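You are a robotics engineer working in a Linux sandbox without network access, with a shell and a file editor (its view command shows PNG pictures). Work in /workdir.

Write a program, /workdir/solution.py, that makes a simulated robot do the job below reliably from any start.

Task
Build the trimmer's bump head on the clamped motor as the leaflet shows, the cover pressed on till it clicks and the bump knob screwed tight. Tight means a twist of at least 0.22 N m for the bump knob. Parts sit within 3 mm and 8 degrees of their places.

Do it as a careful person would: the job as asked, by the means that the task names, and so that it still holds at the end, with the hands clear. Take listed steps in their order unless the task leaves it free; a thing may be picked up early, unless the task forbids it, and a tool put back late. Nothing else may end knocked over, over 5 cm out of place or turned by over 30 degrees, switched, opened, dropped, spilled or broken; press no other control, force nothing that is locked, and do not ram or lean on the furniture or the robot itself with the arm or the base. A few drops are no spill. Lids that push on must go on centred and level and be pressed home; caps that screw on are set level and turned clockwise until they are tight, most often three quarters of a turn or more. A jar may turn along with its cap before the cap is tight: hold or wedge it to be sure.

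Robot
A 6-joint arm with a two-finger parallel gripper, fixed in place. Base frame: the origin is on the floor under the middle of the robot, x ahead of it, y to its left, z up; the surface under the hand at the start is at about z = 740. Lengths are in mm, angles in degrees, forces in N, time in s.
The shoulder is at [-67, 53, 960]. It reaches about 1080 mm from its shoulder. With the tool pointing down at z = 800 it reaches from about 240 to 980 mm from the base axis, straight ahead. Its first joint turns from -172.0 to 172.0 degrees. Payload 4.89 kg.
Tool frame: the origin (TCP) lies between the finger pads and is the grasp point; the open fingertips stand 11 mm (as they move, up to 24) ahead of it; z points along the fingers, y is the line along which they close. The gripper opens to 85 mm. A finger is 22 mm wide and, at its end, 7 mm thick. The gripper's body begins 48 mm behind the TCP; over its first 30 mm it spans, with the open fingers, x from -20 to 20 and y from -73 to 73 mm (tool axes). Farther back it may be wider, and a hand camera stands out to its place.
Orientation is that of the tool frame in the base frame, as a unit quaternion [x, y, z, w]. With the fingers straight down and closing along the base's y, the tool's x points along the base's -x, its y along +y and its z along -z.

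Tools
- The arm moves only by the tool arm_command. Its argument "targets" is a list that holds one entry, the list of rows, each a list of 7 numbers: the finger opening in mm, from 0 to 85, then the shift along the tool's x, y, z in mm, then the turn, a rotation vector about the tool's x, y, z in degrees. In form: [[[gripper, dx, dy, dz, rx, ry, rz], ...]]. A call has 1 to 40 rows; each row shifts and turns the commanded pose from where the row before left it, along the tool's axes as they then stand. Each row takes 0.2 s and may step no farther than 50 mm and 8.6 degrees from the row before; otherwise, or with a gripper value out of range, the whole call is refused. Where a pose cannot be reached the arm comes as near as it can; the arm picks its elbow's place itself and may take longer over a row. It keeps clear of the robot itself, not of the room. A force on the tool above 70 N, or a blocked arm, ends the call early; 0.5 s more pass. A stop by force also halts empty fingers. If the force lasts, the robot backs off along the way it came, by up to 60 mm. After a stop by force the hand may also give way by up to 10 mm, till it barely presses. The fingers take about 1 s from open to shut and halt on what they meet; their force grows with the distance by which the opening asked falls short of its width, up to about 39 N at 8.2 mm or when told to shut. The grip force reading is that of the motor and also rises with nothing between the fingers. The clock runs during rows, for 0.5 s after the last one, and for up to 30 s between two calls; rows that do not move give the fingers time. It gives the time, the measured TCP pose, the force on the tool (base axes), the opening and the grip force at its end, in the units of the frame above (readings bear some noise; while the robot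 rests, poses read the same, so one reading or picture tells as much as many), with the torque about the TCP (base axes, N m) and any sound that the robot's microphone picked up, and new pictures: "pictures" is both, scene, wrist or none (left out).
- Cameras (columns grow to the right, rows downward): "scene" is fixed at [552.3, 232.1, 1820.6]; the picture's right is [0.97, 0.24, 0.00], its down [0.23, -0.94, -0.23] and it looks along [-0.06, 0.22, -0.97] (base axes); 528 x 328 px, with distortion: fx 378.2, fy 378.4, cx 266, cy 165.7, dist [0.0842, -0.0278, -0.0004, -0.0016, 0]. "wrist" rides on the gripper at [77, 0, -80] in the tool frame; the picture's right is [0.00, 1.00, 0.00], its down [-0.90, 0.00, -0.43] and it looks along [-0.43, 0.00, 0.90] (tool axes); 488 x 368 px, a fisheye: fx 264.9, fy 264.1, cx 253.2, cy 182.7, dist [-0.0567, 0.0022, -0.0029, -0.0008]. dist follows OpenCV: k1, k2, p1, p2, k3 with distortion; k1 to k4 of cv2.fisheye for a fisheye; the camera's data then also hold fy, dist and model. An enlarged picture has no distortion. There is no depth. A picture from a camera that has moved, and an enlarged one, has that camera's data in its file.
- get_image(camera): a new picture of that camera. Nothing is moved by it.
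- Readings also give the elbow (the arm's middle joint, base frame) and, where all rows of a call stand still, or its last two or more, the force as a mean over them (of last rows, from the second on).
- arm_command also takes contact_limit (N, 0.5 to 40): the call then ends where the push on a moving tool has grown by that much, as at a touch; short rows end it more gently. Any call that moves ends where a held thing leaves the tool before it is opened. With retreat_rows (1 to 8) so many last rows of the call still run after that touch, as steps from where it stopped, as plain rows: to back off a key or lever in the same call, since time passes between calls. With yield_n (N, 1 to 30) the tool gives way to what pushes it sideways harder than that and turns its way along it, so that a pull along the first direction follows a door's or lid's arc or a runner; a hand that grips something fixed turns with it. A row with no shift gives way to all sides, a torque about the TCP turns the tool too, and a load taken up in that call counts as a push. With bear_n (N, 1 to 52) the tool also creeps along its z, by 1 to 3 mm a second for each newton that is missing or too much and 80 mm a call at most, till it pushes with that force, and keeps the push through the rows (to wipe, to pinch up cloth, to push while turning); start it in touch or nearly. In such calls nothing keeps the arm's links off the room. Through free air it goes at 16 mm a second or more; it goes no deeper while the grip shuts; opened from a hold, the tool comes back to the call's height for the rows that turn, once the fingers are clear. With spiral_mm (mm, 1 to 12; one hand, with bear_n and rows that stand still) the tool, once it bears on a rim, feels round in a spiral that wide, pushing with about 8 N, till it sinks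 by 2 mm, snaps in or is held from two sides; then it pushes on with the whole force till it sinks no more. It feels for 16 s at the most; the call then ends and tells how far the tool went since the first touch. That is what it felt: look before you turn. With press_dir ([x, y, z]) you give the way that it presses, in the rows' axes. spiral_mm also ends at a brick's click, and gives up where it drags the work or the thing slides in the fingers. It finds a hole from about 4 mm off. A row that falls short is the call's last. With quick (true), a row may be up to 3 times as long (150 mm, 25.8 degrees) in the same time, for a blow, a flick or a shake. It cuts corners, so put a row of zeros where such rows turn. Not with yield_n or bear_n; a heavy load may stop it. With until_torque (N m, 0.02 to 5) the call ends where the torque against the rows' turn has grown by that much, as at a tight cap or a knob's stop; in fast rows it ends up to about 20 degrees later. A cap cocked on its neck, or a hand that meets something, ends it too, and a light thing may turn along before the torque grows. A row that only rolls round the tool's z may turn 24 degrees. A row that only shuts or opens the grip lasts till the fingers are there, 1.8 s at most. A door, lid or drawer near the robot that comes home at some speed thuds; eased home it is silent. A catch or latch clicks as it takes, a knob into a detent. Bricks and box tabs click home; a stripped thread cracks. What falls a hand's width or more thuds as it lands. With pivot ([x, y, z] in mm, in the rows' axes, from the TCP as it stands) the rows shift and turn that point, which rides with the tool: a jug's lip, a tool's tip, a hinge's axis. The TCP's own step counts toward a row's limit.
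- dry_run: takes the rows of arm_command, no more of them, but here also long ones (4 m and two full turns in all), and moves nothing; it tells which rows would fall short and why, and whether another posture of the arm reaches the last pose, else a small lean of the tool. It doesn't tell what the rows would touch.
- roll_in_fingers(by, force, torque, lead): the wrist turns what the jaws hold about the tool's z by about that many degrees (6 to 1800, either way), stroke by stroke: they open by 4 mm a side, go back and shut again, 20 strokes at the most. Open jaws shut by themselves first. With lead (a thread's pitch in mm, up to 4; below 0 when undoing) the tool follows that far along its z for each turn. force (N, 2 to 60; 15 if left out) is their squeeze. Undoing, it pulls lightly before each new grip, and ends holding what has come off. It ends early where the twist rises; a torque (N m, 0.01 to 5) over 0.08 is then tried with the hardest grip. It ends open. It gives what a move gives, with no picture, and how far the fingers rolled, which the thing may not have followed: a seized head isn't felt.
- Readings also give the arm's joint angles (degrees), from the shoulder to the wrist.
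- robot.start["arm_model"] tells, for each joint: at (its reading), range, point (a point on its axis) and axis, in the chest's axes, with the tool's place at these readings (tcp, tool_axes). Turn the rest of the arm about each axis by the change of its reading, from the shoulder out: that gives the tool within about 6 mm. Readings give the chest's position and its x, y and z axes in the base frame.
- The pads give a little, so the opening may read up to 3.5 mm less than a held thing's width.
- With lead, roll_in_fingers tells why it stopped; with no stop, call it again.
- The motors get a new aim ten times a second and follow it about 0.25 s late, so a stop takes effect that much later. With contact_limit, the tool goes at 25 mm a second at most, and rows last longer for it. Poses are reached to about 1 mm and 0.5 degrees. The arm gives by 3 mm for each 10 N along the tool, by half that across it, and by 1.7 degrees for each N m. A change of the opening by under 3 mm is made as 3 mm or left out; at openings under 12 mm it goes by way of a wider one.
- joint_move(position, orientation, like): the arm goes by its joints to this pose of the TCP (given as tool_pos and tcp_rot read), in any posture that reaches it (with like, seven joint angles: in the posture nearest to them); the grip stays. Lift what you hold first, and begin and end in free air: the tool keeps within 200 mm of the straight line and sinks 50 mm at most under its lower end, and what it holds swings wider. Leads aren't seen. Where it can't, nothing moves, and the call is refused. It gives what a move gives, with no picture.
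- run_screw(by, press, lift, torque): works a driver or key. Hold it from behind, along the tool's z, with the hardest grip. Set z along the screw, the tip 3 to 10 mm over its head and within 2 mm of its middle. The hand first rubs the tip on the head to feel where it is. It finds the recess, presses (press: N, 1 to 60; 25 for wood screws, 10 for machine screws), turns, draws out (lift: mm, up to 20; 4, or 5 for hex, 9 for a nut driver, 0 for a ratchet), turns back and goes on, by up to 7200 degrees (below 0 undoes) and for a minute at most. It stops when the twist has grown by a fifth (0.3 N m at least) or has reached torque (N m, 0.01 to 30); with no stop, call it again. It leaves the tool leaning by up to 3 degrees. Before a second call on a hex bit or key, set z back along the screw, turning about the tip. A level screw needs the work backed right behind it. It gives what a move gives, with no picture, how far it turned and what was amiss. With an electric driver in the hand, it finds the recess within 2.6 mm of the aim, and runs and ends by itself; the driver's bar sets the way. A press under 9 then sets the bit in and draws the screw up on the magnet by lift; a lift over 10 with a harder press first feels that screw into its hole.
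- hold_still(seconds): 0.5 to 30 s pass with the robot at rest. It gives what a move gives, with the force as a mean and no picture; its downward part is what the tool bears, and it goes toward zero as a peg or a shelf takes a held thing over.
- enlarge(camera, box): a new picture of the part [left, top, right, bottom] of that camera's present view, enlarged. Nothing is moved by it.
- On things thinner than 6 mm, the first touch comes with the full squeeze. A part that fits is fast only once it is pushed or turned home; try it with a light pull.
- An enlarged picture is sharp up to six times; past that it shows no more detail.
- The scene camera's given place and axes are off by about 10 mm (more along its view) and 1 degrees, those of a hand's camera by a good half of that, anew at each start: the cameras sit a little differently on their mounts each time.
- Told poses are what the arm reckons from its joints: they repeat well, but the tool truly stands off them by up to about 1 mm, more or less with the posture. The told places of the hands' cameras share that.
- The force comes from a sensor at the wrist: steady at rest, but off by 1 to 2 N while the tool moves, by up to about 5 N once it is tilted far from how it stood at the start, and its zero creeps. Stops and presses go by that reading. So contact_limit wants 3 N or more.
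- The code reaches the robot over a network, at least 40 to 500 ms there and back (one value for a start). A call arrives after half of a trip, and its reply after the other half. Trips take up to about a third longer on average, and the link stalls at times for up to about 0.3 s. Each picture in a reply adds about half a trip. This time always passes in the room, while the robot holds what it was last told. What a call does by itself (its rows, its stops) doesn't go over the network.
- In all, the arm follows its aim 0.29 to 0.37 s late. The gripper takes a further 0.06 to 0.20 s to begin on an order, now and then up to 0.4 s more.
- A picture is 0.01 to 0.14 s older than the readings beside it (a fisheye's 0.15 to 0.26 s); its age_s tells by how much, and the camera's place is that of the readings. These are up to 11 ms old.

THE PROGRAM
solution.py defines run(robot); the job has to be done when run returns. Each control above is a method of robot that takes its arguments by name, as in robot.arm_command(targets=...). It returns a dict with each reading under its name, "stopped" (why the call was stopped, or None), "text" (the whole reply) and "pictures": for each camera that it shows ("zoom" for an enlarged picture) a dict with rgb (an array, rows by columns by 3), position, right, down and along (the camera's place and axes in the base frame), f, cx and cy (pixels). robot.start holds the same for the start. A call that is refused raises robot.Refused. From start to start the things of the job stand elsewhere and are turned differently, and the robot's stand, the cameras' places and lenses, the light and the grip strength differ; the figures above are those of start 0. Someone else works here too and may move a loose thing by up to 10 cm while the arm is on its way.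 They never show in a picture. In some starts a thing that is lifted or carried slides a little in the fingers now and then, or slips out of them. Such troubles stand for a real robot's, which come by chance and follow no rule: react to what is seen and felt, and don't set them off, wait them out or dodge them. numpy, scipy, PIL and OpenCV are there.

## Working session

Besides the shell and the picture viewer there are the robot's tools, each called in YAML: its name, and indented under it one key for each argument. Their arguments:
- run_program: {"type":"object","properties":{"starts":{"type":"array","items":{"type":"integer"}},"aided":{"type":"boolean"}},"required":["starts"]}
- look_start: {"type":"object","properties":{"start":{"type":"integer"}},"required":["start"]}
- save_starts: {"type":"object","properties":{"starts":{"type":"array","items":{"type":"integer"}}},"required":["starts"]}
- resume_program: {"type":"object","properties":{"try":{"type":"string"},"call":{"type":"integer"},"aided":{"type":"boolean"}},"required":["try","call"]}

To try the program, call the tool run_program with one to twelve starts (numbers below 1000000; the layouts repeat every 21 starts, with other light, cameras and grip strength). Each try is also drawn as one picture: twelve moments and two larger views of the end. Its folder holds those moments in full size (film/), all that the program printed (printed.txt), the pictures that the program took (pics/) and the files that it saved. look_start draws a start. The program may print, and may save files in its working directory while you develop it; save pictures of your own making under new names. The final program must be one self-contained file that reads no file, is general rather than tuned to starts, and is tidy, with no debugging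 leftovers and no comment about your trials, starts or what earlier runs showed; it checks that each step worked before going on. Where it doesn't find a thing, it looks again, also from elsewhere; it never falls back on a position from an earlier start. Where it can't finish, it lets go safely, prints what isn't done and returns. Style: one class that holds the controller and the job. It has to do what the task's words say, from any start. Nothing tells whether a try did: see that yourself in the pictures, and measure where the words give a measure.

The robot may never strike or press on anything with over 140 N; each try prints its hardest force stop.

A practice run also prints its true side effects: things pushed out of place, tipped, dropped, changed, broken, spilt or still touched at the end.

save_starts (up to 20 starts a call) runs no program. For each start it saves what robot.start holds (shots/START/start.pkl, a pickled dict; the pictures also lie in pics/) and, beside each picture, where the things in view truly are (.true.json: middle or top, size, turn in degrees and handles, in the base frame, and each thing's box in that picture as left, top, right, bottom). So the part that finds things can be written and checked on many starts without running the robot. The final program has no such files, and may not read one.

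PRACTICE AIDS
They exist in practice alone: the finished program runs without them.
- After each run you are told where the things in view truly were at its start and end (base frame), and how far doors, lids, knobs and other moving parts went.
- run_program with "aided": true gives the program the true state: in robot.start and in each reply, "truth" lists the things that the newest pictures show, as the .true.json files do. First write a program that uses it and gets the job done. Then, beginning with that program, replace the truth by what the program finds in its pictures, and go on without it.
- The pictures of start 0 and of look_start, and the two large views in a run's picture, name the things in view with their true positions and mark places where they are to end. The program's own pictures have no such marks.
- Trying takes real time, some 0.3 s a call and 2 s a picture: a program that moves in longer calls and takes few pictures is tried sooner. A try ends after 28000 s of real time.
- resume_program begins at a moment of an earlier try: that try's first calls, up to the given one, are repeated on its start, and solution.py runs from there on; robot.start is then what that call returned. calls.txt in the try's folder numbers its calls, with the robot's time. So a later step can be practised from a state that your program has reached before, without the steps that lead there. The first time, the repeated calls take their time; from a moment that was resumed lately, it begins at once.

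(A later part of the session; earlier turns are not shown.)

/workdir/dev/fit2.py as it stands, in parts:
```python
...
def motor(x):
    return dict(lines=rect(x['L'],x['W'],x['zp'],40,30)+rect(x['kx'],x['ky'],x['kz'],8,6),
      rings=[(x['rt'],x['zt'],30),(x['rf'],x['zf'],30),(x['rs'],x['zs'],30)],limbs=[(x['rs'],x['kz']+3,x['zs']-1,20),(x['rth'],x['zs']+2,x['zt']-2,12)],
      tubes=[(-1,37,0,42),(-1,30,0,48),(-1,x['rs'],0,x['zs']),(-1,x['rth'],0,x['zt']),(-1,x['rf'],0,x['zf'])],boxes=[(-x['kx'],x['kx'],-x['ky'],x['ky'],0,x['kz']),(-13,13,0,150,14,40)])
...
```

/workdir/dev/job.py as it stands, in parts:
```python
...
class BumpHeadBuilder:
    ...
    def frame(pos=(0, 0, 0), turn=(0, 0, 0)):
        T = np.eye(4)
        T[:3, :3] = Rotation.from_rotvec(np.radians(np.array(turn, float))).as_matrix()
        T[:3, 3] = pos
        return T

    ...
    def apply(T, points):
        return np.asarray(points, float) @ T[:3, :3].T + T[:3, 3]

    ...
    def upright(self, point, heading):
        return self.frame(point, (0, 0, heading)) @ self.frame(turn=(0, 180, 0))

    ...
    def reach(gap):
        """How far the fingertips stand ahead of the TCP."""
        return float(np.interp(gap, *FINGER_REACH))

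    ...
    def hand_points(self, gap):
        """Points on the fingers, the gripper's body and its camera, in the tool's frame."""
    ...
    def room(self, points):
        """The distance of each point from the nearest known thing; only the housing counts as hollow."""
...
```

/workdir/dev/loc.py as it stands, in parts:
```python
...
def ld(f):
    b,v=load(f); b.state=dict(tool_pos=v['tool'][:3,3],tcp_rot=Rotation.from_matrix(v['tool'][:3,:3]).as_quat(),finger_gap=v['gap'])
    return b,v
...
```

```bash
cd /workdir && cat dev/dbg3.py dev/drop2.py dev/summ2.py dev/t16.py dev/t35.py dev/probe_lean.py; ls; ls runs 2>/dev/null | tail -5
```

```text
import pickle, os, time, traceback
NAMES = dict(housing='spool housing', eyelet='line eyelet', spring='coil spring', collar='thrust collar', spool='wound spool', cover='housing cover', knob='bump knob')
LOG = []
LIMIT = 900
def say(*a):
    with open('log.txt', 'a') as f: print(*a, file=f)
class Spy:
    def __init__(s, robot, n=0): s.r = robot; s.n = n; s.start = robot.start; s.Refused = robot.Refused; s.last_truth = None
    def __getattr__(s, name):
        f = getattr(s.r, name)
        def g(**k):
            s.n += 1
            if s.n > LIMIT: raise TimeoutError('call limit')
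            out = f(**k)
            if out.get('truth') is not None: s.last_truth = out['truth']
            if 'tool_pos' in out and 'touch' not in str(k.get('x')) and (out['stopped'] or out.get('heard') or name == 'roll_in_fingers' or 'short' in out['text']):
                extra = [l for l in out['text'].split('\n') if not l.startswith(('time', 'tool', 'tcp', 'contact', 'torque', 'finger', 'joint', 'elbow', 'chest', 'truth', 'mean'))]
                say('      #%d' % s.n, [e[:150].split(';')[0].replace('the force on the tool changed by as much as was asked', 'touch') for e in extra], out['tool_pos'], 'F', out['contact_force'], 'gap', out['finger_gap'])
            return out
        return g
def fmt(T):
    return '[%.1f %.1f %.1f | %.1f %.1f %.1f]' % (*T[:3, 3], *BumpHeadBuilder.turn_of(T))
class Dev(BumpHeadBuilder):
    k = 0; tag = ''; depth = 0
    def log(self, *a):
        s = self.state
        say('%6.1f #%d' % (s['time_s'], self.robot.n), '  ' * self.depth, *a, '| z %.1f' % s['tool_pos'][2], 'gap', s['finger_gap'])
    def true(self, kind, near):
        T = [t for t in self.robot.last_truth or [] if t['name'] == NAMES.get(kind)]
        if not T: return ''
        t = min(T, key=lambda t: np.linalg.norm(np.array(t['centre']) - near))
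        return 'true-est %s tilt %s yaw %s' % (np.round(np.array(t['centre']) - near, 1).tolist(), t['tilt'], t['yaw'])
    def make_view(self, picture, camera):
        v = super().make_view(picture, camera)
        self.k += 1; v['id'] = self.k
        d = dict(v, image=None, rgb=np.asarray(picture['rgb']), mounts=dict(self.mounts), tag=self.tag, motor=self.motor, leaflet=self.leaflet, clutter=None if self.clutter is None else self.clutter.data[::3], loose=self.loose, built=self.built, held=self.held, trail=self.trail, table=self.table, opening=self.opening, truth=self.robot.last_truth, call=self.robot.n, shoulder=self.shoulder, lens=self.lens)
        pickle.dump(d, open('view_%03d.pkl' % self.k, 'wb'))
        return v
    def draw(self, view, kind, pose, others=(), text='', more=''):
        if view['image'].shape[1] > 600: return
        im = (255 * (view['image'][..., ::-1] / 255) ** 0.75).astype(np.uint8).copy()
        if pose is not None:
            e = self.seen_edges(view, kind, pose, others)
            for p in self.project(view, self.apply(pose, e[:, :3])):
                cv2.circle(im, tuple(int(v * 16) for v in p), 12, (0, 255, 0), -1, cv2.LINE_AA, 4)
        cv2.putText(im, text, (4, 480), 0, 0.5, (255, 255, 0))
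        cv2.imwrite('fit_%03d_%s_%s%s.jpg' % (view['id'], kind, self.tag, more), im)
    def refine_motor(self, views, spans):
        q = super().refine_motor(views, spans)
        if spans[0] == 5: self.log('motor q %.2f' % q, len(views), 'mount', fmt(self.mounts['wrist']), 'at', fmt(self.motor))
        return q
    def locate(self, view, kind, guesses, doubt, spread, *a, **k):
        m, P = super().locate(view, kind, guesses, doubt, spread, *a, **k)
        if self.tag == 'examine':
            self.last_view = view
            return m, P
        self.draw(view, kind, P, self.head(), 'm %.2f' % m)
        if P is not None:
            ax = a[0] if a else np.eye(4); mv = ax[:3, :3].T @ (self.middle(kind, P) - self.middle(kind, guesses[len(guesses) // 2 if self.tag == 'sight' else 0]))
            self.log(self.tag, kind, 'v%d' % view['id'], 'm %.2f' % m, 'moved', np.round(mv, 1).tolist(), 'tilt %.0f' % np.degrees(np.arccos(np.clip(P[2, 2], -1, 1))), self.true(kind, self.middle(kind, P)))
        return m, P
    def note(self, kind, m, P, needed):
        super().note(kind, m, P, needed)
        if self.tag == 'examine': self.draw(self.last_view, kind, P, self.head(), 'm %.2f' % m)
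        if P is not None and m > needed - 0.2 and (self.built or m < 1.2 or self.tag != 'take_stock'):
            self.log('note', self.tag, kind, 'v%d' % self.k, 'm %.2f' % m, 'tilt %.0f' % np.degrees(np.arccos(np.clip(P[2, 2], -1, 1))), np.round(self.middle(kind, P)).tolist(), self.true(kind, self.middle(kind, P)))
    def plan_grip(self, part):
        g = super().plan_grip(part)
        T = part['pose'] @ g['pose']; lean = np.degrees(np.arctan2(-T[2, 0], T[2, 2]) - np.pi)
        if self.tag == 'pick' and (T[2, 2] > -0.96 or g['room'] < 6 or not g['proper']):
            self.log('grip', part['kind'], 'twist %.0f lean %.0f room %.1f proper %s' % (self.twist(T), self.wrap(lean), g['room'], g['proper']))
        return g
    def lower(self, seat, *a):
        r = super().lower(seat, *a)
        self.log('lowered', self.held['kind'], r, fmt(self.inv(seat) @ self.tool @ self.held['in_hand']))
        return r
    def send(self, rows, **o):
        r = super().send(rows, **o); LOG.append(self.state['torque'][2]); return r
    def tighten_knob(self, g):
        del LOG[:]; r = super().tighten_knob(g); self.log('tight', r, len(LOG), LOG[-16:]); return r
    def find_leaflet(self, view):
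        super().find_leaflet(view); self.log('leaflet', None if self.leaflet is None else fmt(self.inv(self.motor) @ self.leaflet))
def traced(name):
    def g(self, *a, **k):
        tag, self.tag = self.tag, name
        self.depth += 1
        try:
            r = getattr(super(Traced, self), name)(*a, **k)
        finally:
            self.depth -= 1; self.tag = tag
        if name not in ('sight', 'measure_held', 'hover', 'inspect', 'pick', 'take_stock', 'examine') or r is False or (r is None and name not in ('take_stock', 'examine')):
            self.log(name, *[x for x in a if isinstance(x, str)], '->', r if r is None or isinstance(r, (bool, np.bool_)) else 'ok')
        return r
    return g
class Traced(Dev): pass
for _n in ('take_stock', 'survey', 'scan', 'look_on_head', 'look_round_head', 'examine', 'sight', 'measure_held', 'pick', 'set_down', 'hover', 'press_cover', 'screw_knob', 'inspect', 'install'):
    if hasattr(Dev, _n): setattr(Traced, _n, traced(_n))
def run(robot):
    b = Traced(Spy(robot))
    try:
        b.build()
        print('built', len(b.built), 'calls', b.robot.n)
    except Exception:
        print(traceback.format_exc())

class Dropper(Traced):
    """Lets a part go in motion on its way to the head, to practise the recovery."""
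    drops = []; seat = None
    def follow(self, path, **o):
        if not (self.held and self.drops and self.tag == 'hover' and len(path) > 3): return super().follow(path, **o)
        d, kind, held = self.drops[0], self.held['kind'], self.held
        gaps = [self.apart(T @ held['in_hand'], self.seat) for T in path]
        at = next((i for i, g in enumerate(gaps) if g < d), len(path) - 1)
        self.drops = self.drops[1:]
        path = path[:at + 2] + [path[min(at + 1, len(path) - 1)]] * 2
        steps = [self.inv(a) @ b for a, b in zip(path, path[1:])]
        rows = [[0.0 if i < at - 2 else float(min(85, held['width'] + 25))] + [float(v) for v in (*s[:3, 3], *self.turn_of(s))] for i, s in enumerate(steps)]
        for first in range(0, len(rows), 40):
            self.state = self.robot.arm_command(targets=[rows[first:first + 40]])
            if self.state['stopped']: break
        self.opening = float(min(85, held['width'] + 25)); self.held = None
        self.trail.append((self.tool @ held['in_hand'])[:3, 3])
        self.state = self.robot.hold_still(seconds=1.5)
        self.log('DROP', kind, 'd %.0f' % d)
        self.face(self.apply(self.motor, (0, 0, 30)), 330); self.tag = 'dropped'; self.close_up(self.apply(self.motor, (0, 0, 30)), 200); self.tag = 'install'
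        for t in self.robot.last_truth:
            if t['name'] == NAMES[kind]:
                q = self.apply(self.inv(self.motor), t['centre'])
                self.log('LANDED', kind, 'v%d' % self.k, 'r %.0f z %.0f tilt %s' % (np.hypot(*q[:2]), q[2], t['tilt']), np.round(q[:2]))
        global LIMIT
        LIMIT = self.robot.n + 280
        raise InterruptedError('let go')
    def build(self):
        global LIMIT
        self.rng = np.random.default_rng(int(abs(self.robot.start['pictures']['scene']['rgb'].astype(np.int64).sum())))
        self.prepare()
        for kind, place in STEPS:
            if kind not in PLAN: continue
            count, lo, hi = PLAN[kind]
            self.drops = list(self.rng.uniform(lo, hi, int(count + self.rng.random())))
            LIMIT = self.robot.n + 260
            try:
                self.seat = self.seat_of(kind, place)
                self.install(kind, self.seat)
                self.log('RESULT', kind, 'ok')
            except Exception as e:
                self.depth = 0
                self.log('RESULT', kind, 'FAILED', repr(e) if isinstance(e, (RuntimeError, TimeoutError)) else traceback.format_exc())
                return
            if self.robot.n > 700: return
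PLAN = dict(housing=(0, 0, 0), eyelet=(1, 5, 70), spool=(0, 0, 0), cover=(1.5, 30, 80))
def run(robot):
    b = Dropper(Spy(robot))
    try:
        b.build()
        print('built', len(b.built), 'calls', b.robot.n)
    except Exception:
        print(traceback.format_exc())
import sys,re,glob
for p in sorted(glob.glob('runs/%s_start*'%sys.argv[1])):
    out=[]
    for l in open(p+'/log.txt').read().split('\n'):
        m=re.search(r'DROP (\w+) d (\d+)',l)
        if m: out.append('\n    drop %s d%s'%(m[1],m[2]))
        m=re.search(r'LANDED \w+ (v\d+) r (\d+) z (\d+) tilt (\d+)',l)
        if m: out.append('[%s r%s z%s t%s]'%m.groups())
        if 'left the tool' in l: out.append('SLIP')
        if 'set_down ->' in l: out.append('SD')
        m=re.search(r'#(\d+) +RESULT (\w+) (.*?) \|',l+' |')
        if m: out.append('%s:%s'%(m[2],m[3][:70])+(' #'+m[1] if m[3]!='ok' else ''))
    print(p.split('start')[1],*out)
# re-score saved sight / in-hand / inspect views with the present code
from loc import *
import re
np.set_printoptions(suppress=True, precision=1, linewidth=200)
class Fake(BumpHeadBuilder):
    def close_up(self,*a): return self.v
    def face(self,*a): self.n=getattr(self,'n',0)+1; return self.n==1
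    def locate(self,*a,**k):
        self.res=super().locate(*a,**k); return self.res
def cases(kind,tag,runs='018'):
    for f in sorted(glob.glob('runs/%s_start*/fit_*_%s_%s*.jpg'%(runs,kind,tag))):
        vf=f.split('fit_')[0]+'view_%s.pkl'%f.split('fit_')[1][:3]
        b,v=ld(vf); b.__class__=Fake; b.v=v
        yield vf.split('start')[1].replace('/view_0',':')[:-4],b,v
def run1(b,v,kind,tag):
    if tag=='sight':
        part=(b.listed(kind) or [None])[0]
        if part is None: return None
        b.forget(part)
        b.sight(part,22)
    elif tag=='measure_held': b.measure_held()
    else:
        b.inspect(kind,b.seat_of(*STEPS[len(b.built)]))
    m,pose=b.res
    ts=[t for t in v['truth'] if t['name']==N[kind]]
    e=min([np.array(t['centre'])-b.middle(kind,pose) for t in ts]+[np.full(3,99.)],key=np.linalg.norm) if pose is not None else np.full(3,99.)
    return m,pose,e
if __name__=='__main__':
  for kind in sys.argv[1].split(','):
    for tag in ('sight','measure_held','inspect'):
        out=[]
        for name,b,v in cases(kind,tag):
            r=run1(b,v,kind,tag)
            if r: out.append((r[0],name,r[2]))
        E=np.array([o[2] for o in out if np.linalg.norm(o[2])<6])
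        print(kind,tag,' '.join('%.2f'%o[0] for o in sorted(out,key=lambda o:o[0])[:6]),'med %.2f'%np.median([o[0] for o in out]),'| worst',[o[1] for o in sorted(out,key=lambda o:o[0])[:3]],'err mean',E.mean(0),'sd',E.std(0))
from t16 import *
# plan the righting of fallen parts offline: grip, then the release pose
class Dry(Fake):
    def travel(self,g,**k): self.goal=g; raise StopIteration
for f in ['030_start95/view_081','030_start97/view_059','030_start94/view_%03d'%157,'030_start96/view_168']:
    b,v=ld('runs/%s.pkl'%f); b.__class__=Dry; b.shoulder=v['shoulder']; b.loose=[p for p in b.loose if p['kind']!='cover']
    if v['clutter'] is not None: b.clutter=cKDTree(v['clutter'])
    t=[t for k,t in truth(v) if k=='cover'][0]
    for kind,tilt,spin in (('cover',180,0),('cover',157,0),('eyelet',90,0),('eyelet',90,90),('spring',90,0),('collar',90,0),('knob',180,0),('spool',180,0),('spool',90,0)):
        P=b.resting(kind,(*t['centre'][:2],b.table),b.frame(turn=(0,0,70))@b.frame(turn=(tilt,0,0))@b.frame(turn=(0,0,spin)))
        t0=time.time()
        try: g=b.plan_grip(dict(kind=kind,pose=P))
        except InterruptedError: print(f,kind,tilt,'no grip'); continue
        T=P@g['pose']; b.held=dict(g,kind=kind,in_hand=b.inv(g['pose']))
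        try: b.set_down()
        except StopIteration: pass
        Q=b.goal@b.held['in_hand']
        print(f[4:11],kind,tilt,'%.1fs'%(time.time()-t0),'room %.0f wide %.0f lean %.0f twist %.0f'%(g['room'],g['wide'],np.degrees(np.arctan2(T[2,0],-T[2,2])),b.twist(T)),'-> lean %.0f twist %.0f tilt %.0f'%(np.degrees(np.arctan2(b.goal[2,0],-b.goal[2,2])),b.twist(b.goal),np.degrees(np.arccos(np.clip(Q[2,2],-1,1)))),np.round(b.apply(b.inv(b.motor),b.middle(kind,Q))[:2]))

def run(robot):
    b = BumpHeadBuilder(robot)
    print(robot.start['arm_model']); print({k: v for k, v in robot.start.items() if 'joint' in k})
    for R in (520, 700, 820):
        p = b.shoulder + b.apply(b.frame(turn=(0, 0, 50)), (R, 0, 0)); p[2] = TABLE + 300
        b.move(b.upright(p, 50))
        print('R', R, {k: v for k, v in b.state.items() if 'joint' in k})
        p[2] = TABLE + 60
        for sign in (1, -1):
            out = []
            for twist in range(-135, 136, 15):
                start = b.upright(p, 50 + twist)
                goal = start @ b.frame(turn=(0, sign * 85, 0))
                mid = b.upright(p, 50 + twist / 2)
                path = [b.tool, mid, start] + [start @ b.frame(turn=(0, sign * a, 0)) for a in range(5, 86, 5)]
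                steps = [b.inv(x) @ y for x, y in zip(path, path[1:])]
                r = robot.dry_run(targets=[[[85.0] + [float(v) for v in (*s[:3, 3], *b.turn_of(s))] for s in steps]])
                side = np.array([-np.sin(np.radians(50)), np.cos(np.radians(50)), 0])
                print(R, sign, twist, 'side %.2f' % (goal[:3, 2] @ side), r['text'][:230].replace('\n', ' '))
dev
mont.py
pics
runs
shots
solution.py
start0
v
032_start124
032_start125
032_start126
032_start127
033_start124
```

```bash
cd /workdir && ls runs/033_start124 && cut -c1-260 runs/033_start124/printed.txt | sed -n '3,24p' && python3 dev/summ2.py 032
```

```text
calls.txt
film
film.png
pics
printed.txt
solution.py
R 520 {'joint angles': [35.0, 3.1, 0.0, 102.0, 105.2, 89.9, -15.2], "joints allow a turn about the tool's z of": [190.0, -160.0]}
520 1 -135 side 0.70 every row is in reach
520 1 -120 side 0.86 every row is in reach
520 1 -105 side 0.96 every row is in reach
520 1 -90 side 1.00 every row is in reach
520 1 -75 side 0.96 every row is in reach
520 1 -60 side 0.86 every row is in reach
520 1 -45 side 0.70 every row is in reach
520 1 -30 side 0.50 every row is in reach
520 1 -15 side 0.26 every row is in reach
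520 1 0 side -0.00 every row is in reach
520 1 15 side -0.26 every row is in reach
520 1 30 side -0.50 every row is in reach
520 1 45 side -0.70 every row is in reach
520 1 60 side -0.86 every row is in reach
520 1 75 side -0.96 every row is in reach
520 1 90 side -1.00 every row is in reach
520 1 105 side -0.96 would fall short: row 15, 16, 17, 18, 19 (row 15: the arm would meet the robot's body; short by 0.0 mm and 7.0 degrees; no clear posture reaches the last pose from here; it does with the tool turned by [-4.0, -10.0, 11.0] degrees 
520 1 120 side -0.86 would fall short: row 17, 18, 19 (row 17: the arm would meet the robot's body; short by 0.0 mm and 5.0 degrees; no clear posture reaches the last pose from here; it does with the tool turned by [-1.0, -11.0, 11.0] degrees about th
520 1 135 side -0.70 would fall short: row 19 (row 19: the arm would meet the robot's body; short by 0.0 mm and 5.0 degrees; another posture of the arm reaches the last pose)
520 -1 -135 side -0.70 every row is in reach
520 -1 -120 side -0.86 every row is in reach
116 housing:ok SD 
    drop eyelet d25 [v30 r201 z7 t90] [v30 r178 z9 t0] SD eyelet:ok 
    drop eyelet d10 [v43 r44 z71 t0] [v43 r304 z7 t90] eyelet:FAILED TimeoutError('call limit') #483
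117 housing:ok 
    drop eyelet d22 [v28 r157 z8 t0] [v28 r33 z60 t90] eyelet:ok eyelet:FAILED TimeoutError('call limit') #544
118 housing:ok 
    drop eyelet d21 [v28 r104 z8 t0] [v28 r93 z8 t0] eyelet:ok 
    drop eyelet d20 [v38 r92 z8 t0] [v38 r46 z70 t0] SD eyelet:ok spool:ok 
    drop cover d64 [v55 r69 z51 t62] 
    drop cover d74 [v60 r77 z50 t58] cover:ok
119 housing:ok 
    drop eyelet d24 [v28 r106 z8 t0] [v28 r72 z13 t0] SD eyelet:FAILED TimeoutError('call limit') #385
120 housing:ok 
    drop eyelet d30 [v28 r152 z9 t0] [v28 r25 z64 t0] SD eyelet:ok eyelet:FAILED TimeoutError('call limit') #417
121 housing:ok 
    drop eyelet d53 [v28 r340 z9 t0] [v28 r79 z9 t90] SD eyelet:ok 
    drop eyelet d41 [v104 r113 z9 t0] [v104 r44 z71 t0] eyelet:ok spool:ok 
    drop cover d60 [v119 r91 z48 t49] 
    drop cover d53 [v124 r65 z54 t69] cover:ok
122 housing:ok 
    drop eyelet d9 [v32 r182 z8 t90] [v32 r124 z8 t0] SD SD eyelet:ok 
    drop eyelet d66 [v48 r45 z70 t180] [v48 r109 z8 t0] eyelet:ok spool:ok 
    drop cover d73 [v63 r113 z12 t3] 
    drop cover d69 [v68 r63 z52 t70] cover:ok
123 housing:ok 
    drop eyelet d55 [v28 r119 z8 t0] [v28 r30 z60 t90] eyelet:FAILED TimeoutError('call limit') #371
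124 housing:ok 
    drop eyelet d40 [v28 r168 z8 t0] [v28 r33 z62 t90] SD eyelet:ok 
    drop eyelet d33 [v57 r49 z11 t90] [v57 r44 z70 t180] SD eyelet:ok spool:ok 
    drop cover d46 [v134 r72 z51 t62] 
    drop cover d40 [v141 r115 z9 t180] SD cover:FAILED RuntimeError('the cover could not be fitted') #481
125 housing:ok 
    drop eyelet d50 [v32 r110 z9 t0] [v32 r245 z9 t90] SD SD SD SD SD SD SD SD SD SD SD SD SD eyelet:FAILED RuntimeError('the eyelet could not be fitted') #344
126 housing:ok 
    drop eyelet d45 [v28 r33 z61 t90] [v28 r294 z9 t0] eyelet:FAILED TimeoutError('call limit') #381
127 housing:ok 
    drop eyelet d18 [v28 r23 z60 t90] [v28 r162 z8 t0] SD SD eyelet:ok 
    drop eyelet d11 [v61 r44 z70 t0] [v61 r22 z63 t111] eyelet:FAILED RuntimeError('the eyelet was not found') #455
```

```bash
cd /workdir && cat dev/loc.py dev/off.py; tail -30 runs/032_start124/log.txt | cut -c1-260
```

```text
import sys; sys.path.insert(0,'dev')
from off import *
import types
def edge_field(image):
    gx, gy = (cv2.Sobel(np.sqrt(image + 4), -1, *d) / 8 for d in ((1, 0), (0, 1)))
    c, s, energy = (cv2.GaussianBlur(v.sum(axis=2), (0, 0), 0.8) for v in (gx * gx - gy * gy, 2 * gx * gy, gx * gx + gy * gy))
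    return c / (energy + FLOOR), s / (energy + FLOOR)
FLOOR=0.04
def draw_edges(self, view, edges, pose):
    pixels = self.project(view, self.apply(pose, edges[:, :3]))
    tangent = self.project(view, self.apply(pose, edges[:, :3] + 0.1 * edges[:, 3:])) - pixels
    return pixels, tangent / (np.linalg.norm(tangent, axis=1, keepdims=True) + 1e-9)
def agreement(self, view, kind, pose, others=()):
    edges = self.seen_edges(view, kind, pose, others)
    if len(edges) <= 12: return 0.0
    pixels, tangent = draw_edges(self, view, edges, pose)
    def step(a, b):
        grid = pixels[:, None] + np.linspace(-3, 3, 5)[:, None] * b[:, None]
        sides = [cv2.remap(view['image'], (grid + side * a[:, None]).astype(np.float32), None, cv2.INTER_LINEAR) for side in (-1.5, 1.5)]
        return ((sides[1] - sides[0]).mean(axis=1) ** 2).sum(axis=1)
    normal = tangent[:, ::-1] * (-1, 1)
    across, along = step(normal, tangent), 4 * step(tangent, normal / 2)
    return float(np.mean((across - along) / (across + along + 36)))
def locate(self, view, kind, guesses, doubt, spread, others=(), axes=None, tries=6):
    """doubt: half-widths along the three axes, one of them zero."""
    axes = np.eye(4) if axes is None else axes
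    scale = view['f'] / np.linalg.norm(self.camera(view)[:3, 3] - guesses[0][:3, 3])
    step = max(1.5 / scale, max(doubt) / 24)
    shrink = 1 / (step * scale)
    c, s = edge_field(cv2.resize(view['image'], None, fx=shrink, fy=shrink, interpolation=cv2.INTER_AREA))
    field = np.dstack([c, s])
    grid = np.stack(np.meshgrid(*[np.arange(-round(d / step), round(d / step) + 1) * step for d in doubt], indexing='ij'), axis=3)
    shifts = grid.reshape(-1, 3) @ axes[:3, :3].T
    peaks = []
    for pose in guesses:
        edges = self.seen_edges(view, kind, pose, others)
        if len(edges) > 12:
            pixels, (tx, ty) = draw_edges(self, view, edges, pose)[0], draw_edges(self, view, edges, pose)[1].T
            middle = self.middle(kind, pose)
            moves = self.project(view, middle + shifts) - self.project(view, middle)
            spots = ((pixels + moves[:, None] + 0.5) * shrink - 0.5).astype(np.float32)
            score = (cv2.remap(field, spots, None, cv2.INTER_LINEAR) * np.c_[ty * ty - tx * tx, -2 * tx * ty]).sum(axis=2).mean(axis=1)
            for _ in range(3):
                best = score.argmax()
                peaks.append((score[best], self.frame(shifts[best]) @ pose))
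                score[np.linalg.norm(moves - moves[best], axis=1) < 3.5 / shrink] = -1
    best = -1.0, None, 0
    for _, pose in sorted(peaks, key=lambda peak: -peak[0])[:tries]:
        T = axes.copy(); T[:3, 3] = self.middle(kind, pose)
        pose, q = self.fit([view], kind, pose, spread, self.spans(view, pose, 2 * step + 0.4), others, T)
        best = max(best, (agreement(self, view, kind, pose, others), pose, q), key=lambda match: match[0])
    return best
def ld(f):
    b,v=load(f); b.state=dict(tool_pos=v['tool'][:3,3],tcp_rot=Rotation.from_matrix(v['tool'][:3,:3]).as_quat(),finger_gap=v['gap'])
    return b,v
def show(b,view,kind,pose,others=(),text=''):
    im = (255 * (view['image'][..., ::-1] / 255) ** 0.75).astype(np.uint8).copy()
    e = b.seen_edges(view, kind, pose, others)
    for p in b.project(view, b.apply(pose, e[:, :3])):
        cv2.circle(im, tuple(int(v * 16) for v in p), 12, (0, 255, 0), -1, cv2.LINE_AA, 4)
    cv2.putText(im, text, (4, 14), 0, 0.5, (255, 255, 0)); return im
import sys, pickle, glob, time
sys.path.insert(0, 'dev')
from job import *
import job
N = dict(housing='spool housing', eyelet='line eyelet', spring='coil spring', collar='thrust collar', spool='wound spool', cover='housing cover', knob='bump knob')
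class R: pass
def load(path):
    d = pickle.load(open(path, 'rb'))
    n = int(path.split('start')[1].split('/')[0]) % 21
    r = R(); r.start = pickle.load(open(f'shots/{n if n < 20 else 0}/start.pkl', 'rb')); b = BumpHeadBuilder(r)
    b.mounts = d['mounts']; b.motor = d['motor']; b.leaflet = d['leaflet']; b.loose = d['loose']; b.built = d['built']; b.held = d['held']; b.table = d.get('table', 740.0)
    d['image'] = cv2.GaussianBlur(d['rgb'].astype(np.float32), (0, 0), 0.7)
    return b, d
def truth(d):
    return [(k, t) for t in d['truth'] for k in N if N[k] == t['name']]
def overviews():
    for p in sorted(glob.glob('runs/01[56]_start*')):
        b, v = load(p + '/view_001.pkl')
        d2 = pickle.load(open(p + '/view_002.pkl', 'rb'))
        b.motor = d2['motor']; v['truth'] = d2['truth']
        b.find_leaflet(v)
        yield p[-2:], b, v
      #453 ["out of reach, approached as far as the arm can: row 1 (row 1: the arm would meet the robot's body", 'hardest press of base, trunk or arm so far: 405 N', 'stops so far: 8, the hardest at 503 N'] [855.6, 276.9, 1009.1] F [3.5, -2.7, 0.8] gap 61.6
      #454 ["out of reach, approached as far as the arm can: row 1 (row 1: the arm would meet the robot's body", 'hardest press of base, trunk or arm so far: 405 N', 'stops so far: 8, the hardest at 503 N'] [854.8, 276.0, 1009.6] F [0.2, -7.1, 5.4] gap 61.6
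      #455 ["out of reach, approached as far as the arm can: row 1 (row 1: the arm would meet the robot's body", 'hardest press of base, trunk or arm so far: 405 N', 'stops so far: 8, the hardest at 503 N'] [854.8, 276.3, 1009.0] F [4.5, -2.1, 2.8] gap 61.6
      #456 ["out of reach, approached as far as the arm can: row 1 (row 1: the arm would meet the robot's body", 'hardest press of base, trunk or arm so far: 405 N', 'stops so far: 8, the hardest at 503 N'] [855.4, 276.9, 1009.5] F [3.2, -2.6, 0.6] gap 61.6
      #457 ["out of reach, approached as far as the arm can: row 1 (row 1: the arm would meet the robot's body", 'hardest press of base, trunk or arm so far: 405 N', 'stops so far: 8, the hardest at 503 N'] [855.3, 276.7, 1010.2] F [0.7, -6.2, 3.5] gap 61.6
      #458 ["out of reach, approached as far as the arm can: row 1 (row 1: the arm would meet the robot's body", 'hardest press of base, trunk or arm so far: 405 N', 'stops so far: 8, the hardest at 503 N'] [854.7, 276.0, 1009.1] F [5.3, -2.0, 2.9] gap 61.6
      #459 ["out of reach, approached as far as the arm can: row 1 (row 1: the arm would meet the robot's body", 'hardest press of base, trunk or arm so far: 405 N', 'stops so far: 8, the hardest at 503 N'] [855.4, 277.0, 1009.0] F [4.3, -1.6, 2.5] gap 61.6
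      #460 ["out of reach, approached as far as the arm can: row 1 (row 1: the arm would meet the robot's body", 'hardest press of base, trunk or arm so far: 405 N', 'stops so far: 8, the hardest at 503 N'] [855.1, 276.2, 1010.0] F [1.2, -8.1, 3.1] gap 61.6
      #461 ["out of reach, approached as far as the arm can: row 1 (row 1: the arm would meet the robot's body", 'hardest press of base, trunk or arm so far: 405 N', 'stops so far: 8, the hardest at 503 N'] [854.7, 276.0, 1009.1] F [3.9, -2.5, 2.8] gap 61.6
      #462 ["out of reach, approached as far as the arm can: row 1 (row 1: the arm would meet the robot's body", 'hardest press of base, trunk or arm so far: 405 N', 'stops so far: 8, the hardest at 503 N'] [855.0, 276.5, 1009.0] F [4.7, -2.0, 2.6] gap 61.6
      #463 ["out of reach, approached as far as the arm can: row 1 (row 1: the arm would meet the robot's body", 'hardest press of base, trunk or arm so far: 405 N', 'stops so far: 8, the hardest at 503 N'] [855.6, 276.9, 1010.4] F [1.6, -5.1, 1.7] gap 61.6
      #464 ["out of reach, approached as far as the arm can: row 1 (row 1: the arm would meet the robot's body", 'hardest press of base, trunk or arm so far: 405 N', 'stops so far: 8, the hardest at 503 N'] [854.7, 276.0, 1009.1] F [4.6, -2.0, 3.1] gap 61.6
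      #465 ["out of reach, approached as far as the arm can: row 1 (row 1: the arm would meet the robot's body", 'hardest press of base, trunk or arm so far: 405 N', 'stops so far: 8, the hardest at 503 N'] [855.1, 276.8, 1009.0] F [4.3, -3.0, 2.1] gap 61.6
      #466 ["out of reach, approached as far as the arm can: row 1 (row 1: the arm would meet the robot's body", 'hardest press of base, trunk or arm so far: 405 N', 'stops so far: 8, the hardest at 503 N'] [855.2, 276.7, 1010.1] F [1.3, -5.6, 2.9] gap 61.6
      #467 ["out of reach, approached as far as the arm can: row 1 (row 1: the arm would meet the robot's body", 'hardest press of base, trunk or arm so far: 405 N', 'stops so far: 8, the hardest at 503 N'] [854.5, 275.9, 1009.2] F [3.8, -1.4, 4.9] gap 61.6
      #468 ["out of reach, approached as far as the arm can: row 1 (row 1: the arm would meet the robot's body", 'hardest press of base, trunk or arm so far: 405 N', 'stops so far: 8, the hardest at 503 N'] [854.8, 276.4, 1009.0] F [4.4, -2.2, 2.1] gap 61.6
      #469 ["out of reach, approached as far as the arm can: row 1 (row 1: the arm would meet the robot's body", 'hardest press of base, trunk or arm so far: 405 N', 'stops so far: 8, the hardest at 503 N'] [855.6, 276.9, 1010.4] F [2.3, -4.6, 1.2] gap 61.6
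      #470 ["out of reach, approached as far as the arm can: row 1 (row 1: the arm would meet the robot's body", 'hardest press of base, trunk or arm so far: 405 N', 'stops so far: 8, the hardest at 503 N'] [854.7, 276.0, 1009.0] F [5.0, -2.3, 4.4] gap 61.6
      #471 ["out of reach, approached as far as the arm can: row 1 (row 1: the arm would meet the robot's body", 'hardest press of base, trunk or arm so far: 405 N', 'stops so far: 8, the hardest at 503 N'] [854.8, 276.6, 1008.9] F [4.1, -2.1, 2.0] gap 61.6
      #472 ["out of reach, approached as far as the arm can: row 1 (row 1: the arm would meet the robot's body", 'hardest press of base, trunk or arm so far: 405 N', 'stops so far: 8, the hardest at 503 N'] [855.6, 276.9, 1009.9] F [2.9, -2.6, 1.1] gap 62.0
      #473 ["out of reach, approached as far as the arm can: row 1 (row 1: the arm would meet the robot's body", 'hardest press of base, trunk or arm so far: 405 N', 'stops so far: 8, the hardest at 503 N'] [854.7, 276.0, 1009.3] F [1.8, -2.1, 4.6] gap 61.6
      #474 ["out of reach, approached as far as the arm can: row 1 (row 1: the arm would meet the robot's body", 'hardest press of base, trunk or arm so far: 405 N', 'stops so far: 8, the hardest at 503 N'] [854.9, 276.5, 1009.0] F [4.8, -2.2, 2.5] gap 61.6
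      #475 ["out of reach, approached as far as the arm can: row 1 (row 1: the arm would meet the robot's body", 'hardest press of base, trunk or arm so far: 405 N', 'stops so far: 8, the hardest at 503 N'] [855.7, 277.0, 1010.1] F [2.9, -3.3, -0.1] gap 61.6
      #476 ["out of reach, approached as far as the arm can: row 1 (row 1: the arm would meet the robot's body", 'hardest press of base, trunk or arm so far: 405 N', 'stops so far: 8, the hardest at 503 N'] [854.6, 276.0, 1009.1] F [2.9, -2.2, 4.9] gap 61.6
      #477 ["out of reach, approached as far as the arm can: row 1 (row 1: the arm would meet the robot's body", 'hardest press of base, trunk or arm so far: 405 N', 'stops so far: 8, the hardest at 503 N'] [854.7, 276.3, 1008.9] F [4.2, -1.6, 2.7] gap 61.6
      #478 ["out of reach, approached as far as the arm can: row 1 (row 1: the arm would meet the robot's body", 'hardest press of base, trunk or arm so far: 405 N', 'stops so far: 8, the hardest at 503 N'] [855.5, 276.8, 1009.2] F [3.6, -2.3, 1.0] gap 61.6
      #479 ["out of reach, approached as far as the arm can: row 1 (row 1: the arm would meet the robot's body", 'hardest press of base, trunk or arm so far: 405 N', 'stops so far: 8, the hardest at 503 N'] [854.9, 275.9, 1009.6] F [0.8, -7.2, 4.9] gap 61.6
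      #480 ["out of reach, approached as far as the arm can: row 1 (row 1: the arm would meet the robot's body", 'hardest press of base, trunk or arm so far: 405 N', 'stops so far: 8, the hardest at 503 N'] [855.0, 276.2, 1008.9] F [4.3, -2.7, 2.9] gap 61.6
      #481 ["out of reach, approached as far as the arm can: row 1 (row 1: the arm would meet the robot's body", 'hardest press of base, trunk or arm so far: 405 N', 'stops so far: 8, the hardest at 503 N'] [855.4, 277.1, 1009.6] F [3.8, -2.7, 1.2] gap 62.0
 757.8 #481  RESULT cover FAILED RuntimeError('the cover could not be fitted') | z 1009.6 gap 62.0
```

```bash
cd /workdir && for n in 120 123 126; do echo == $n; awk '/LANDED/{f=1} f' runs/032_start$n/log.txt | grep -v 'scan\|take_stock' | cut -c1-190 | head -24; done
```

```text
== 120
 149.6 #99      LANDED eyelet v28 r 152 z 9 tilt 0 [-60. 139.] | z 987.4 gap 85.1
 149.6 #99      LANDED eyelet v28 r 25 z 64 tilt 0 [  7. -24.] | z 987.4 gap 85.1
 153.2 #106        note examine eyelet v33 m 1.41 tilt 90 [706.0, 655.0, 748.0] true-est [2.5, 0.4, 0.5] tilt 0 yaw -142.0 | z 939.2 gap 85.1
 153.2 #106      grip eyelet twist -8 lean -9 room 6.0 proper False | z 939.2 gap 85.1
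 165.4 #110        sight eyelet v34 m 1.59 moved [1.5, 1.0, 0.1] tilt 90 true-est [1.0, -0.6, 0.4] tilt 0 yaw -142.0 | z 834.3 gap 30.1
 165.4 #110      grip eyelet twist -7 lean -8 room 5.7 proper False | z 834.3 gap 30.1
 169.5 #113        sight eyelet v35 m 1.87 moved [0.3, 0.3, -0.2] tilt 0 true-est [0.6, -0.8, 0.6] tilt 0 yaw -142.0 | z 790.7 gap 30.1
      #126 ['stopped in row 20: touch'] [510.9, 653.0, 771.2] F [0.3, -0.1, 0.9] gap 16.7
 196.3 #130    set_down -> None | z 820.8 gap 22.3
 202.4 #134        sight eyelet v36 m 1.84 moved [-0.2, 0.4, 0.0] tilt 0 true-est [0.6, -0.2, 0.8] tilt 0 yaw -120.0 | z 833.0 gap 25.2
 205.4 #136        sight eyelet v37 m 1.85 moved [-0.3, 0.2, 0.0] tilt 0 true-est [0.9, -0.3, 0.8] tilt 0 yaw -120.0 | z 789.3 gap 25.2
 221.9 #148        measure_held eyelet v38 m 1.51 moved [0.8, 1.0, 0.7] tilt 0 true-est [0.7, -0.7, 1.0] tilt 0 yaw -44.0 | z 870.7 gap 12.1
      #150 ['stopped in row 28: touch'] [686.1, 480.2, 830.4] F [0.6, 0.1, 1.3] gap 12.1
 229.8 #151      measure_held eyelet v39 m 1.26 moved [0.2, 0.3, -0.4] tilt 1 true-est [0.6, -1.0, 0.6] tilt 0 yaw -45.0 | z 830.4 gap 12.1
 229.8 #151    lowered eyelet True [-1.0 -0.4 -0.9 | -0.1 0.6 0.1] | z 830.4 gap 12.1
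 236.4 #156      inspect eyelet v40 m 1.64 moved [0.5, 1.1, 0.1] tilt 1 true-est [-0.0, -1.4, 1.7] tilt 0 yaw -45.0 | z 908.7 gap 85.1
 236.4 #156  install eyelet -> None | z 908.7 gap 85.1
 236.4 #156  RESULT eyelet ok | z 908.7 gap 85.1
 236.4 #156      grip eyelet twist -7 lean -7 room 8.7 proper False | z 908.7 gap 85.1
 242.3 #160        sight eyelet v41 m 0.09 moved [7.8, -22.1, 0.0] tilt 0 true-est [-30.0, -151.9, 62.8] tilt 0 yaw -45.0 | z 833.5 gap 29.5
 242.3 #160      sight -> False | z 833.5 gap 29.5
 242.3 #160    pick -> False | z 833.5 gap 29.5
 256.8 #175        note examine eyelet v53 m 1.64 tilt 1 [640.0, 493.0, 802.0] true-est [1.0, -0.4, 1.0] tilt 0 yaw 117.0 | z 915.7 gap 85.1
 256.8 #175    look_round_head eyelet -> None | z 915.7 gap 85.1
== 123
 152.0 #90      LANDED eyelet v28 r 119 z 8 tilt 0 [-106.   53.] | z 989.0 gap 85.2
 152.0 #90      LANDED eyelet v28 r 30 z 60 tilt 90 [-2. 29.] | z 989.0 gap 85.2
 179.4 #110    look_on_head eyelet -> None | z 941.7 gap 85.2
 186.7 #123    look_round_head eyelet -> None | z 916.1 gap 85.2
 219.5 #135        note examine eyelet v65 m 1.41 tilt 90 [673.0, 467.0, 801.0] true-est [0.1, -0.6, -0.6] tilt 90 yaw -133.0 | z 916.6 gap 85.2
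 219.5 #135    look_round_head eyelet -> None | z 916.6 gap 85.2
 219.5 #135      grip eyelet twist 36 lean -40 room -1.0 proper False | z 916.6 gap 85.2
 230.7 #139        sight eyelet v66 m 1.69 moved [-0.3, -0.8, -0.0] tilt 91 true-est [0.4, 0.3, -0.6] tilt 90 yaw -133.0 | z 890.5 gap 30.0
 230.7 #139      grip eyelet twist 36 lean -40 room -1.1 proper False | z 890.5 gap 30.0
 235.1 #141        sight eyelet v67 m 1.01 moved [-0.6, -1.7, -0.3] tilt 92 true-est [1.0, 1.9, -1.3] tilt 87 yaw 37.0 | z 841.5 gap 30.0
      #144 ['stopped in row 5: touch'] [670.5, 457.2, 836.6] F [-0.9, -1.8, -0.1] gap 29.5
 242.0 #145    pick -> False | z 896.2 gap 30.0
 269.7 #164    look_on_head eyelet -> None | z 940.5 gap 85.2
 276.4 #177    look_round_head eyelet -> None | z 917.3 gap 85.2
 309.3 #189        note examine eyelet v104 m 1.47 tilt 90 [673.0, 467.0, 801.0] true-est [-0.2, -1.0, -0.6] tilt 90 yaw 78.0 | z 917.0 gap 85.2
 309.3 #189    look_round_head eyelet -> None | z 917.0 gap 85.2
 309.3 #189      grip eyelet twist 36 lean -40 room -1.0 proper False | z 917.0 gap 85.2
 320.6 #193        sight eyelet v105 m 1.57 moved [0.2, -1.2, -0.1] tilt 89 true-est [-0.4, 0.2, -0.5] tilt 90 yaw 78.0 | z 889.4 gap 30.5
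 320.6 #193      grip eyelet twist -56 lean -51 room -1.6 proper False | z 889.4 gap 30.5
      #195 ['stopped in row 2: touch'] [662.3, 469.1, 869.0] F [1.2, 2.9, 3.1] gap 30.5
 360.8 #216    look_on_head eyelet -> None | z 941.1 gap 85.2
 367.6 #229    look_round_head eyelet -> None | z 916.0 gap 85.2
 398.9 #242        note examine eyelet v142 m 1.38 tilt 90 [673.0, 467.0, 801.0] true-est [-0.4, -0.5, -0.6] tilt 90 yaw 78.0 | z 917.4 gap 85.2
 398.9 #251    look_round_head eyelet -> None | z 917.4 gap 85.2
== 126
 149.7 #100      LANDED eyelet v28 r 33 z 61 tilt 90 [-28.  17.] | z 987.5 gap 84.8
 149.7 #100      LANDED eyelet v28 r 294 z 9 tilt 0 [-241.  167.] | z 987.5 gap 84.8
 172.8 #120    look_on_head eyelet -> None | z 940.3 gap 84.8
 179.4 #124        note examine eyelet v46 m 1.69 tilt 91 [643.0, 473.0, 800.0] true-est [1.8, 0.6, 0.2] tilt 90 yaw 110.0 | z 915.2 gap 84.8
 179.4 #124    look_round_head eyelet -> None | z 915.2 gap 84.8
 179.4 #124      grip eyelet twist -23 lean -41 room 0.9 proper False | z 915.2 gap 84.8
 187.9 #128        sight eyelet v47 m 0.27 moved [17.5, -17.3, -0.0] tilt 90 true-est [-15.7, 17.9, 0.2] tilt 90 yaw 110.0 | z 888.3 gap 29.7
 187.9 #128      sight -> False | z 888.3 gap 29.7
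 187.9 #128    pick -> False | z 888.3 gap 29.7
 212.0 #147    look_on_head eyelet -> None | z 939.8 gap 84.8
 218.3 #151        note examine eyelet v65 m 1.68 tilt 91 [643.0, 473.0, 800.0] true-est [1.7, 0.6, 0.2] tilt 90 yaw 110.0 | z 915.4 gap 84.8
 218.3 #151    look_round_head eyelet -> None | z 915.4 gap 84.8
 218.3 #151      grip eyelet twist -23 lean -41 room 0.8 proper False | z 915.4 gap 84.8
 226.7 #155        sight eyelet v66 m 0.34 moved [16.5, -15.7, 0.0] tilt 90 true-est [-14.8, 16.3, 0.2] tilt 90 yaw 110.0 | z 888.1 gap 30.0
 226.7 #155      sight -> False | z 888.1 gap 30.0
 226.7 #155    pick -> False | z 888.1 gap 30.0
 250.4 #174    look_on_head eyelet -> None | z 939.5 gap 85.1
 257.0 #178        note examine eyelet v84 m 1.66 tilt 91 [643.0, 474.0, 800.0] true-est [1.8, 0.4, 0.2] tilt 90 yaw 110.0 | z 915.4 gap 85.1
 257.0 #178    look_round_head eyelet -> None | z 915.4 gap 85.1
 257.0 #178      grip eyelet twist -23 lean -41 room 0.9 proper False | z 915.4 gap 85.1
 265.3 #182        sight eyelet v85 m 0.32 moved [16.5, -15.1, -0.1] tilt 92 true-est [-14.7, 15.5, 0.3] tilt 90 yaw 110.0 | z 888.6 gap 30.5
 265.3 #182      sight -> False | z 888.6 gap 30.5
 265.3 #182    pick -> False | z 888.6 gap 30.5
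 289.9 #201    look_on_head eyelet -> None | z 939.7 gap 84.8
```

```bash
cd /workdir && export OMP_NUM_THREADS=1 OPENBLAS_NUM_THREADS=1 && cat > dev/t36.py <<'EOF'
from t16 import *
# how often is there a straight grip on a small part that lies in the housing?
b,v=ld('runs/032_start126/view_046.pkl'); b.shoulder=v['shoulder']; b.loose=[]
rng=np.random.default_rng(0)
def hand(gap):
    H=b.hand_points(gap); tip=b.reach(gap)
    extra=[(x,s*(gap/2+y),tip-back) for back,Y in ((24,10.5),(28,12.3)) for s in (-1,1) for x in (-11,0,11) for y in (0,Y)]
    return np.vstack([H[H[:,2]>-50],extra])
import functools
hand=functools.lru_cache(None)(hand)
def best(c,yaw,dims,shifts,skews,tipz,margin):
    r=-99
    for k,(w,l) in enumerate((dims,dims[::-1])):
        for sk in skews:
            gap=round(w*np.cos(np.radians(sk))+l*abs(np.sin(np.radians(sk)))+margin)
            for sh in shifts:
                T=b.motor@b.upright((*c,55+tipz),yaw+90*k+sk)@b.frame((sh,0,-b.reach(gap)))
                r=max(r,b.room(b.apply(T,hand(gap))).min())
    return r
for name,dims in (('flat',(17,16.5)),('upright',(12,17))):
    P=[]
    while len(P)<80:
        r=np.sqrt(rng.uniform(18**2,37**2)); yaw=rng.uniform(0,180)
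        cs=np.array([(x,y) for x in (-.5,0,.5) for y in (-.5,0,.5)])*dims[::-1]
        R=b.frame(turn=(0,0,yaw))[:2,:2]; d=np.linalg.norm(cs@R.T+(0,r),axis=1)
        if d.max()<44 and d.min()>12.5: P.append(((0,r),yaw))
    for shifts,skews,tipz,margin in (((0,-5,5),(0,),2,6),((0,-5,5,-10,10),(0,),2,6),((0,-5,5,-10,10),(0,),6,4),((0,-5,5,-10,10),(0,-15,15),6,4),((0,-5,5,-10,10),(0,-15,15,-30,30),6,3),((0,-4,4,-8,8),(0,-15,15,-30,30),6,3)):
        R=np.array([best(c,y,dims,shifts,skews,tipz,margin) for c,y in P])
        print(name,shifts,skews,tipz,margin,'>0.5: %.2f  >-1: %.2f  >-2.5: %.2f'%((R>0.5).mean(),(R>-1).mean(),(R>-2.5).mean()))
EOF
python3 dev/t36.py
```

```text
flat (0, -5, 5) (0,) 2 6 >0.5: 0.07  >-1: 0.24  >-2.5: 1.00
flat (0, -5, 5, -10, 10) (0,) 2 6 >0.5: 0.15  >-1: 0.35  >-2.5: 1.00
flat (0, -5, 5, -10, 10) (0,) 6 4 >0.5: 0.35  >-1: 0.72  >-2.5: 1.00
flat (0, -5, 5, -10, 10) (0, -15, 15) 6 4 >0.5: 0.72  >-1: 0.85  >-2.5: 1.00
flat (0, -5, 5, -10, 10) (0, -15, 15, -30, 30) 6 3 >0.5: 0.99  >-1: 1.00  >-2.5: 1.00
flat (0, -4, 4, -8, 8) (0, -15, 15, -30, 30) 6 3 >0.5: 0.86  >-1: 1.00  >-2.5: 1.00
upright (0, -5, 5) (0,) 2 6 >0.5: 0.11  >-1: 0.28  >-2.5: 1.00
upright (0, -5, 5, -10, 10) (0,) 2 6 >0.5: 0.15  >-1: 0.30  >-2.5: 1.00
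upright (0, -5, 5, -10, 10) (0,) 6 4 >0.5: 0.23  >-1: 0.57  >-2.5: 1.00
upright (0, -5, 5, -10, 10) (0, -15, 15) 6 4 >0.5: 0.64  >-1: 0.88  >-2.5: 1.00
upright (0, -5, 5, -10, 10) (0, -15, 15, -30, 30) 6 3 >0.5: 0.95  >-1: 1.00  >-2.5: 1.00
upright (0, -4, 4, -8, 8) (0, -15, 15, -30, 30) 6 3 >0.5: 0.90  >-1: 1.00  >-2.5: 1.00
```

```bash
cd /workdir && echo == 120; awk '/note examine eyelet v53/{f=1} f' runs/032_start120/log.txt | grep -v 'scan\|take_stock\|look_' | cut -c1-170 | head -10;  echo == 125; awk '/LANDED/{f=1} f' runs/032_start125/log.txt | grep -v 'scan\|take_stock\|look_' | cut -c1-170 | head -24; echo == 116; awk '/LANDED eyelet v43/{f=1} f' runs/032_start116/log.txt | grep -v 'scan\|take_stock\|look_' | cut -c1-170 | head -16
```

```text
== 120
 256.8 #175        note examine eyelet v53 m 1.64 tilt 1 [640.0, 493.0, 802.0] true-est [1.0, -0.4, 1.0] tilt 0 yaw 117.0 | z 915.7 gap 85.1
 256.8 #175      grip eyelet twist -13 lean 8 room 0.1 proper True | z 915.7 gap 85.1
 265.4 #178        sight eyelet v54 m 1.82 moved [0.4, 0.2, -0.1] tilt 0 true-est [0.6, -0.5, 1.1] tilt 0 yaw 117.0 | z 889.1 gap 17.6
 265.4 #178      grip eyelet twist -13 lean 7 room 0.2 proper True | z 889.1 gap 17.6
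 269.1 #180        sight eyelet v55 m 1.76 moved [-0.3, -0.2, -0.2] tilt 1 true-est [0.9, -0.4, 1.4] tilt 0 yaw 117.0 | z 846.3 gap 17.6
      #184 ['stopped in row 4: touch'] [642.0, 494.9, 839.1] F [0.4, 0.0, -0.3] gap 17.6
 276.2 #185    pick -> False | z 899.8 gap 17.6
 292.2 #200        note examine eyelet v67 m 1.63 tilt 1 [640.0, 493.0, 802.0] true-est [0.9, -0.4, 1.0] tilt 0 yaw 117.0 | z 916.1 gap 85.1
 292.2 #200      grip eyelet twist -13 lean 8 room 0.1 proper True | z 916.1 gap 85.1
 301.1 #203        sight eyelet v68 m 1.79 moved [0.3, 0.1, -0.2] tilt 0 true-est [0.6, -0.5, 1.2] tilt 0 yaw 117.0 | z 889.2 gap 17.6
== 125
 151.1 #104      LANDED eyelet v32 r 110 z 9 tilt 0 [-52. -97.] | z 987.6 gap 85.2
 151.1 #104      LANDED eyelet v32 r 245 z 9 tilt 90 [187. 160.] | z 987.6 gap 85.2
 154.6 #108        note examine eyelet v34 m 1.48 tilt 88 [932.0, 389.0, 748.0] true-est [1.2, -0.6, 0.1] tilt 90 yaw 43.0 | z 939.1 gap 85.2
 154.6 #108      grip eyelet twist 20 lean -40 room 2.7 proper False | z 939.1 gap 85.2
 162.4 #112        sight eyelet v35 m 1.49 moved [0.0, -1.1, 0.2] tilt 89 true-est [1.2, 0.4, -0.1] tilt 90 yaw 43.0 | z 835.1 gap 29.5
 162.4 #112      grip eyelet twist 16 lean -40 room 4.2 proper False | z 835.1 gap 29.5
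 169.7 #115        sight eyelet v36 m 1.33 moved [0.1, 0.6, -0.1] tilt 89 true-est [1.1, -0.2, 0.0] tilt 90 yaw 43.0 | z 792.0 gap 29.5
      #122 ['stopped in row 18: touch'] [773.3, 238.0, 775.5] F [0.4, -0.2, 0.9] gap 17.2
 190.3 #126    set_down -> None | z 825.8 gap 21.2
 190.3 #126      grip eyelet twist -3 lean 0 room 48.0 proper False | z 825.8 gap 21.2
 192.4 #129        sight eyelet v37 m 1.17 moved [11.2, 3.6, 0.0] tilt 93 true-est [-2.5, -0.8, -3.8] tilt 90 yaw -165.0 | z 833.0 gap 29.2
 192.4 #129      grip eyelet twist -4 lean -1 room 40.7 proper False | z 833.0 gap 29.2
 195.3 #131        sight eyelet v38 m 0.89 moved [0.2, 0.8, 0.0] tilt 89 true-est [-2.7, -1.6, -4.2] tilt 90 yaw -165.0 | z 795.1 gap 29.2
      #137 ['stopped in row 20: touch'] [772.7, 237.9, 770.0] F [0.2, -0.1, 1.6] gap 16.8
 213.2 #141    set_down -> None | z 819.8 gap 21.2
 213.2 #141      grip eyelet twist -4 lean -0 room 47.9 proper False | z 819.8 gap 21.2
 215.3 #144        sight eyelet v39 m 1.14 moved [-0.9, 0.9, 0.1] tilt 93 true-est [-2.4, -1.1, -3.9] tilt 90 yaw 78.0 | z 833.7 gap 30.0
 215.3 #144      grip eyelet twist -3 lean 2 room 47.5 proper False | z 833.7 gap 30.0
 218.1 #146        sight eyelet v40 m 0.86 moved [-1.8, -1.0, 0.0] tilt 89 true-est [-0.6, -0.1, -4.1] tilt 90 yaw 78.0 | z 795.2 gap 30.0
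      #155 ['stopped in row 20: touch'] [773.9, 236.8, 769.4] F [0.3, 0.0, 1.6] gap 16.8
 237.9 #159    set_down -> None | z 819.5 gap 22.0
 237.9 #159      grip eyelet twist -4 lean -0 room 48.6 proper False | z 819.5 gap 22.0
 240.1 #162        sight eyelet v41 m 1.11 moved [2.2, 0.4, -0.0] tilt 87 true-est [-2.5, -0.6, -3.8] tilt 90 yaw -171.0 | z 833.6 gap 30.0
 240.1 #162      grip eyelet twist -3 lean 1 room 45.5 proper False | z 833.6 gap 30.0
== 116
 322.1 #202      LANDED eyelet v43 r 44 z 71 tilt 0 [44.  0.] | z 987.9 gap 84.8
 322.1 #202      LANDED eyelet v43 r 304 z 7 tilt 90 [-255.  165.] | z 987.9 gap 84.8
 427.3 #294    survey -> None | z 1040.2 gap 84.8
 427.3 #294      grip eyelet twist 16 lean -34 room 3.0 proper False | z 1040.2 gap 84.8
 443.6 #299        sight eyelet v110 m 0.72 moved [0.3, 0.2, 0.0] tilt 0 true-est [1.7, 5.9, -1.7] tilt 90 yaw -15.0 | z 835.0 gap 29.2
 443.6 #299      sight -> False | z 835.0 gap 29.2
 443.6 #299    pick -> False | z 835.0 gap 29.2
 540.5 #391    survey -> None | z 1039.1 gap 85.2
 647.4 #483  RESULT eyelet FAILED TimeoutError('call limit') | z 1041.7 gap 85.2
```

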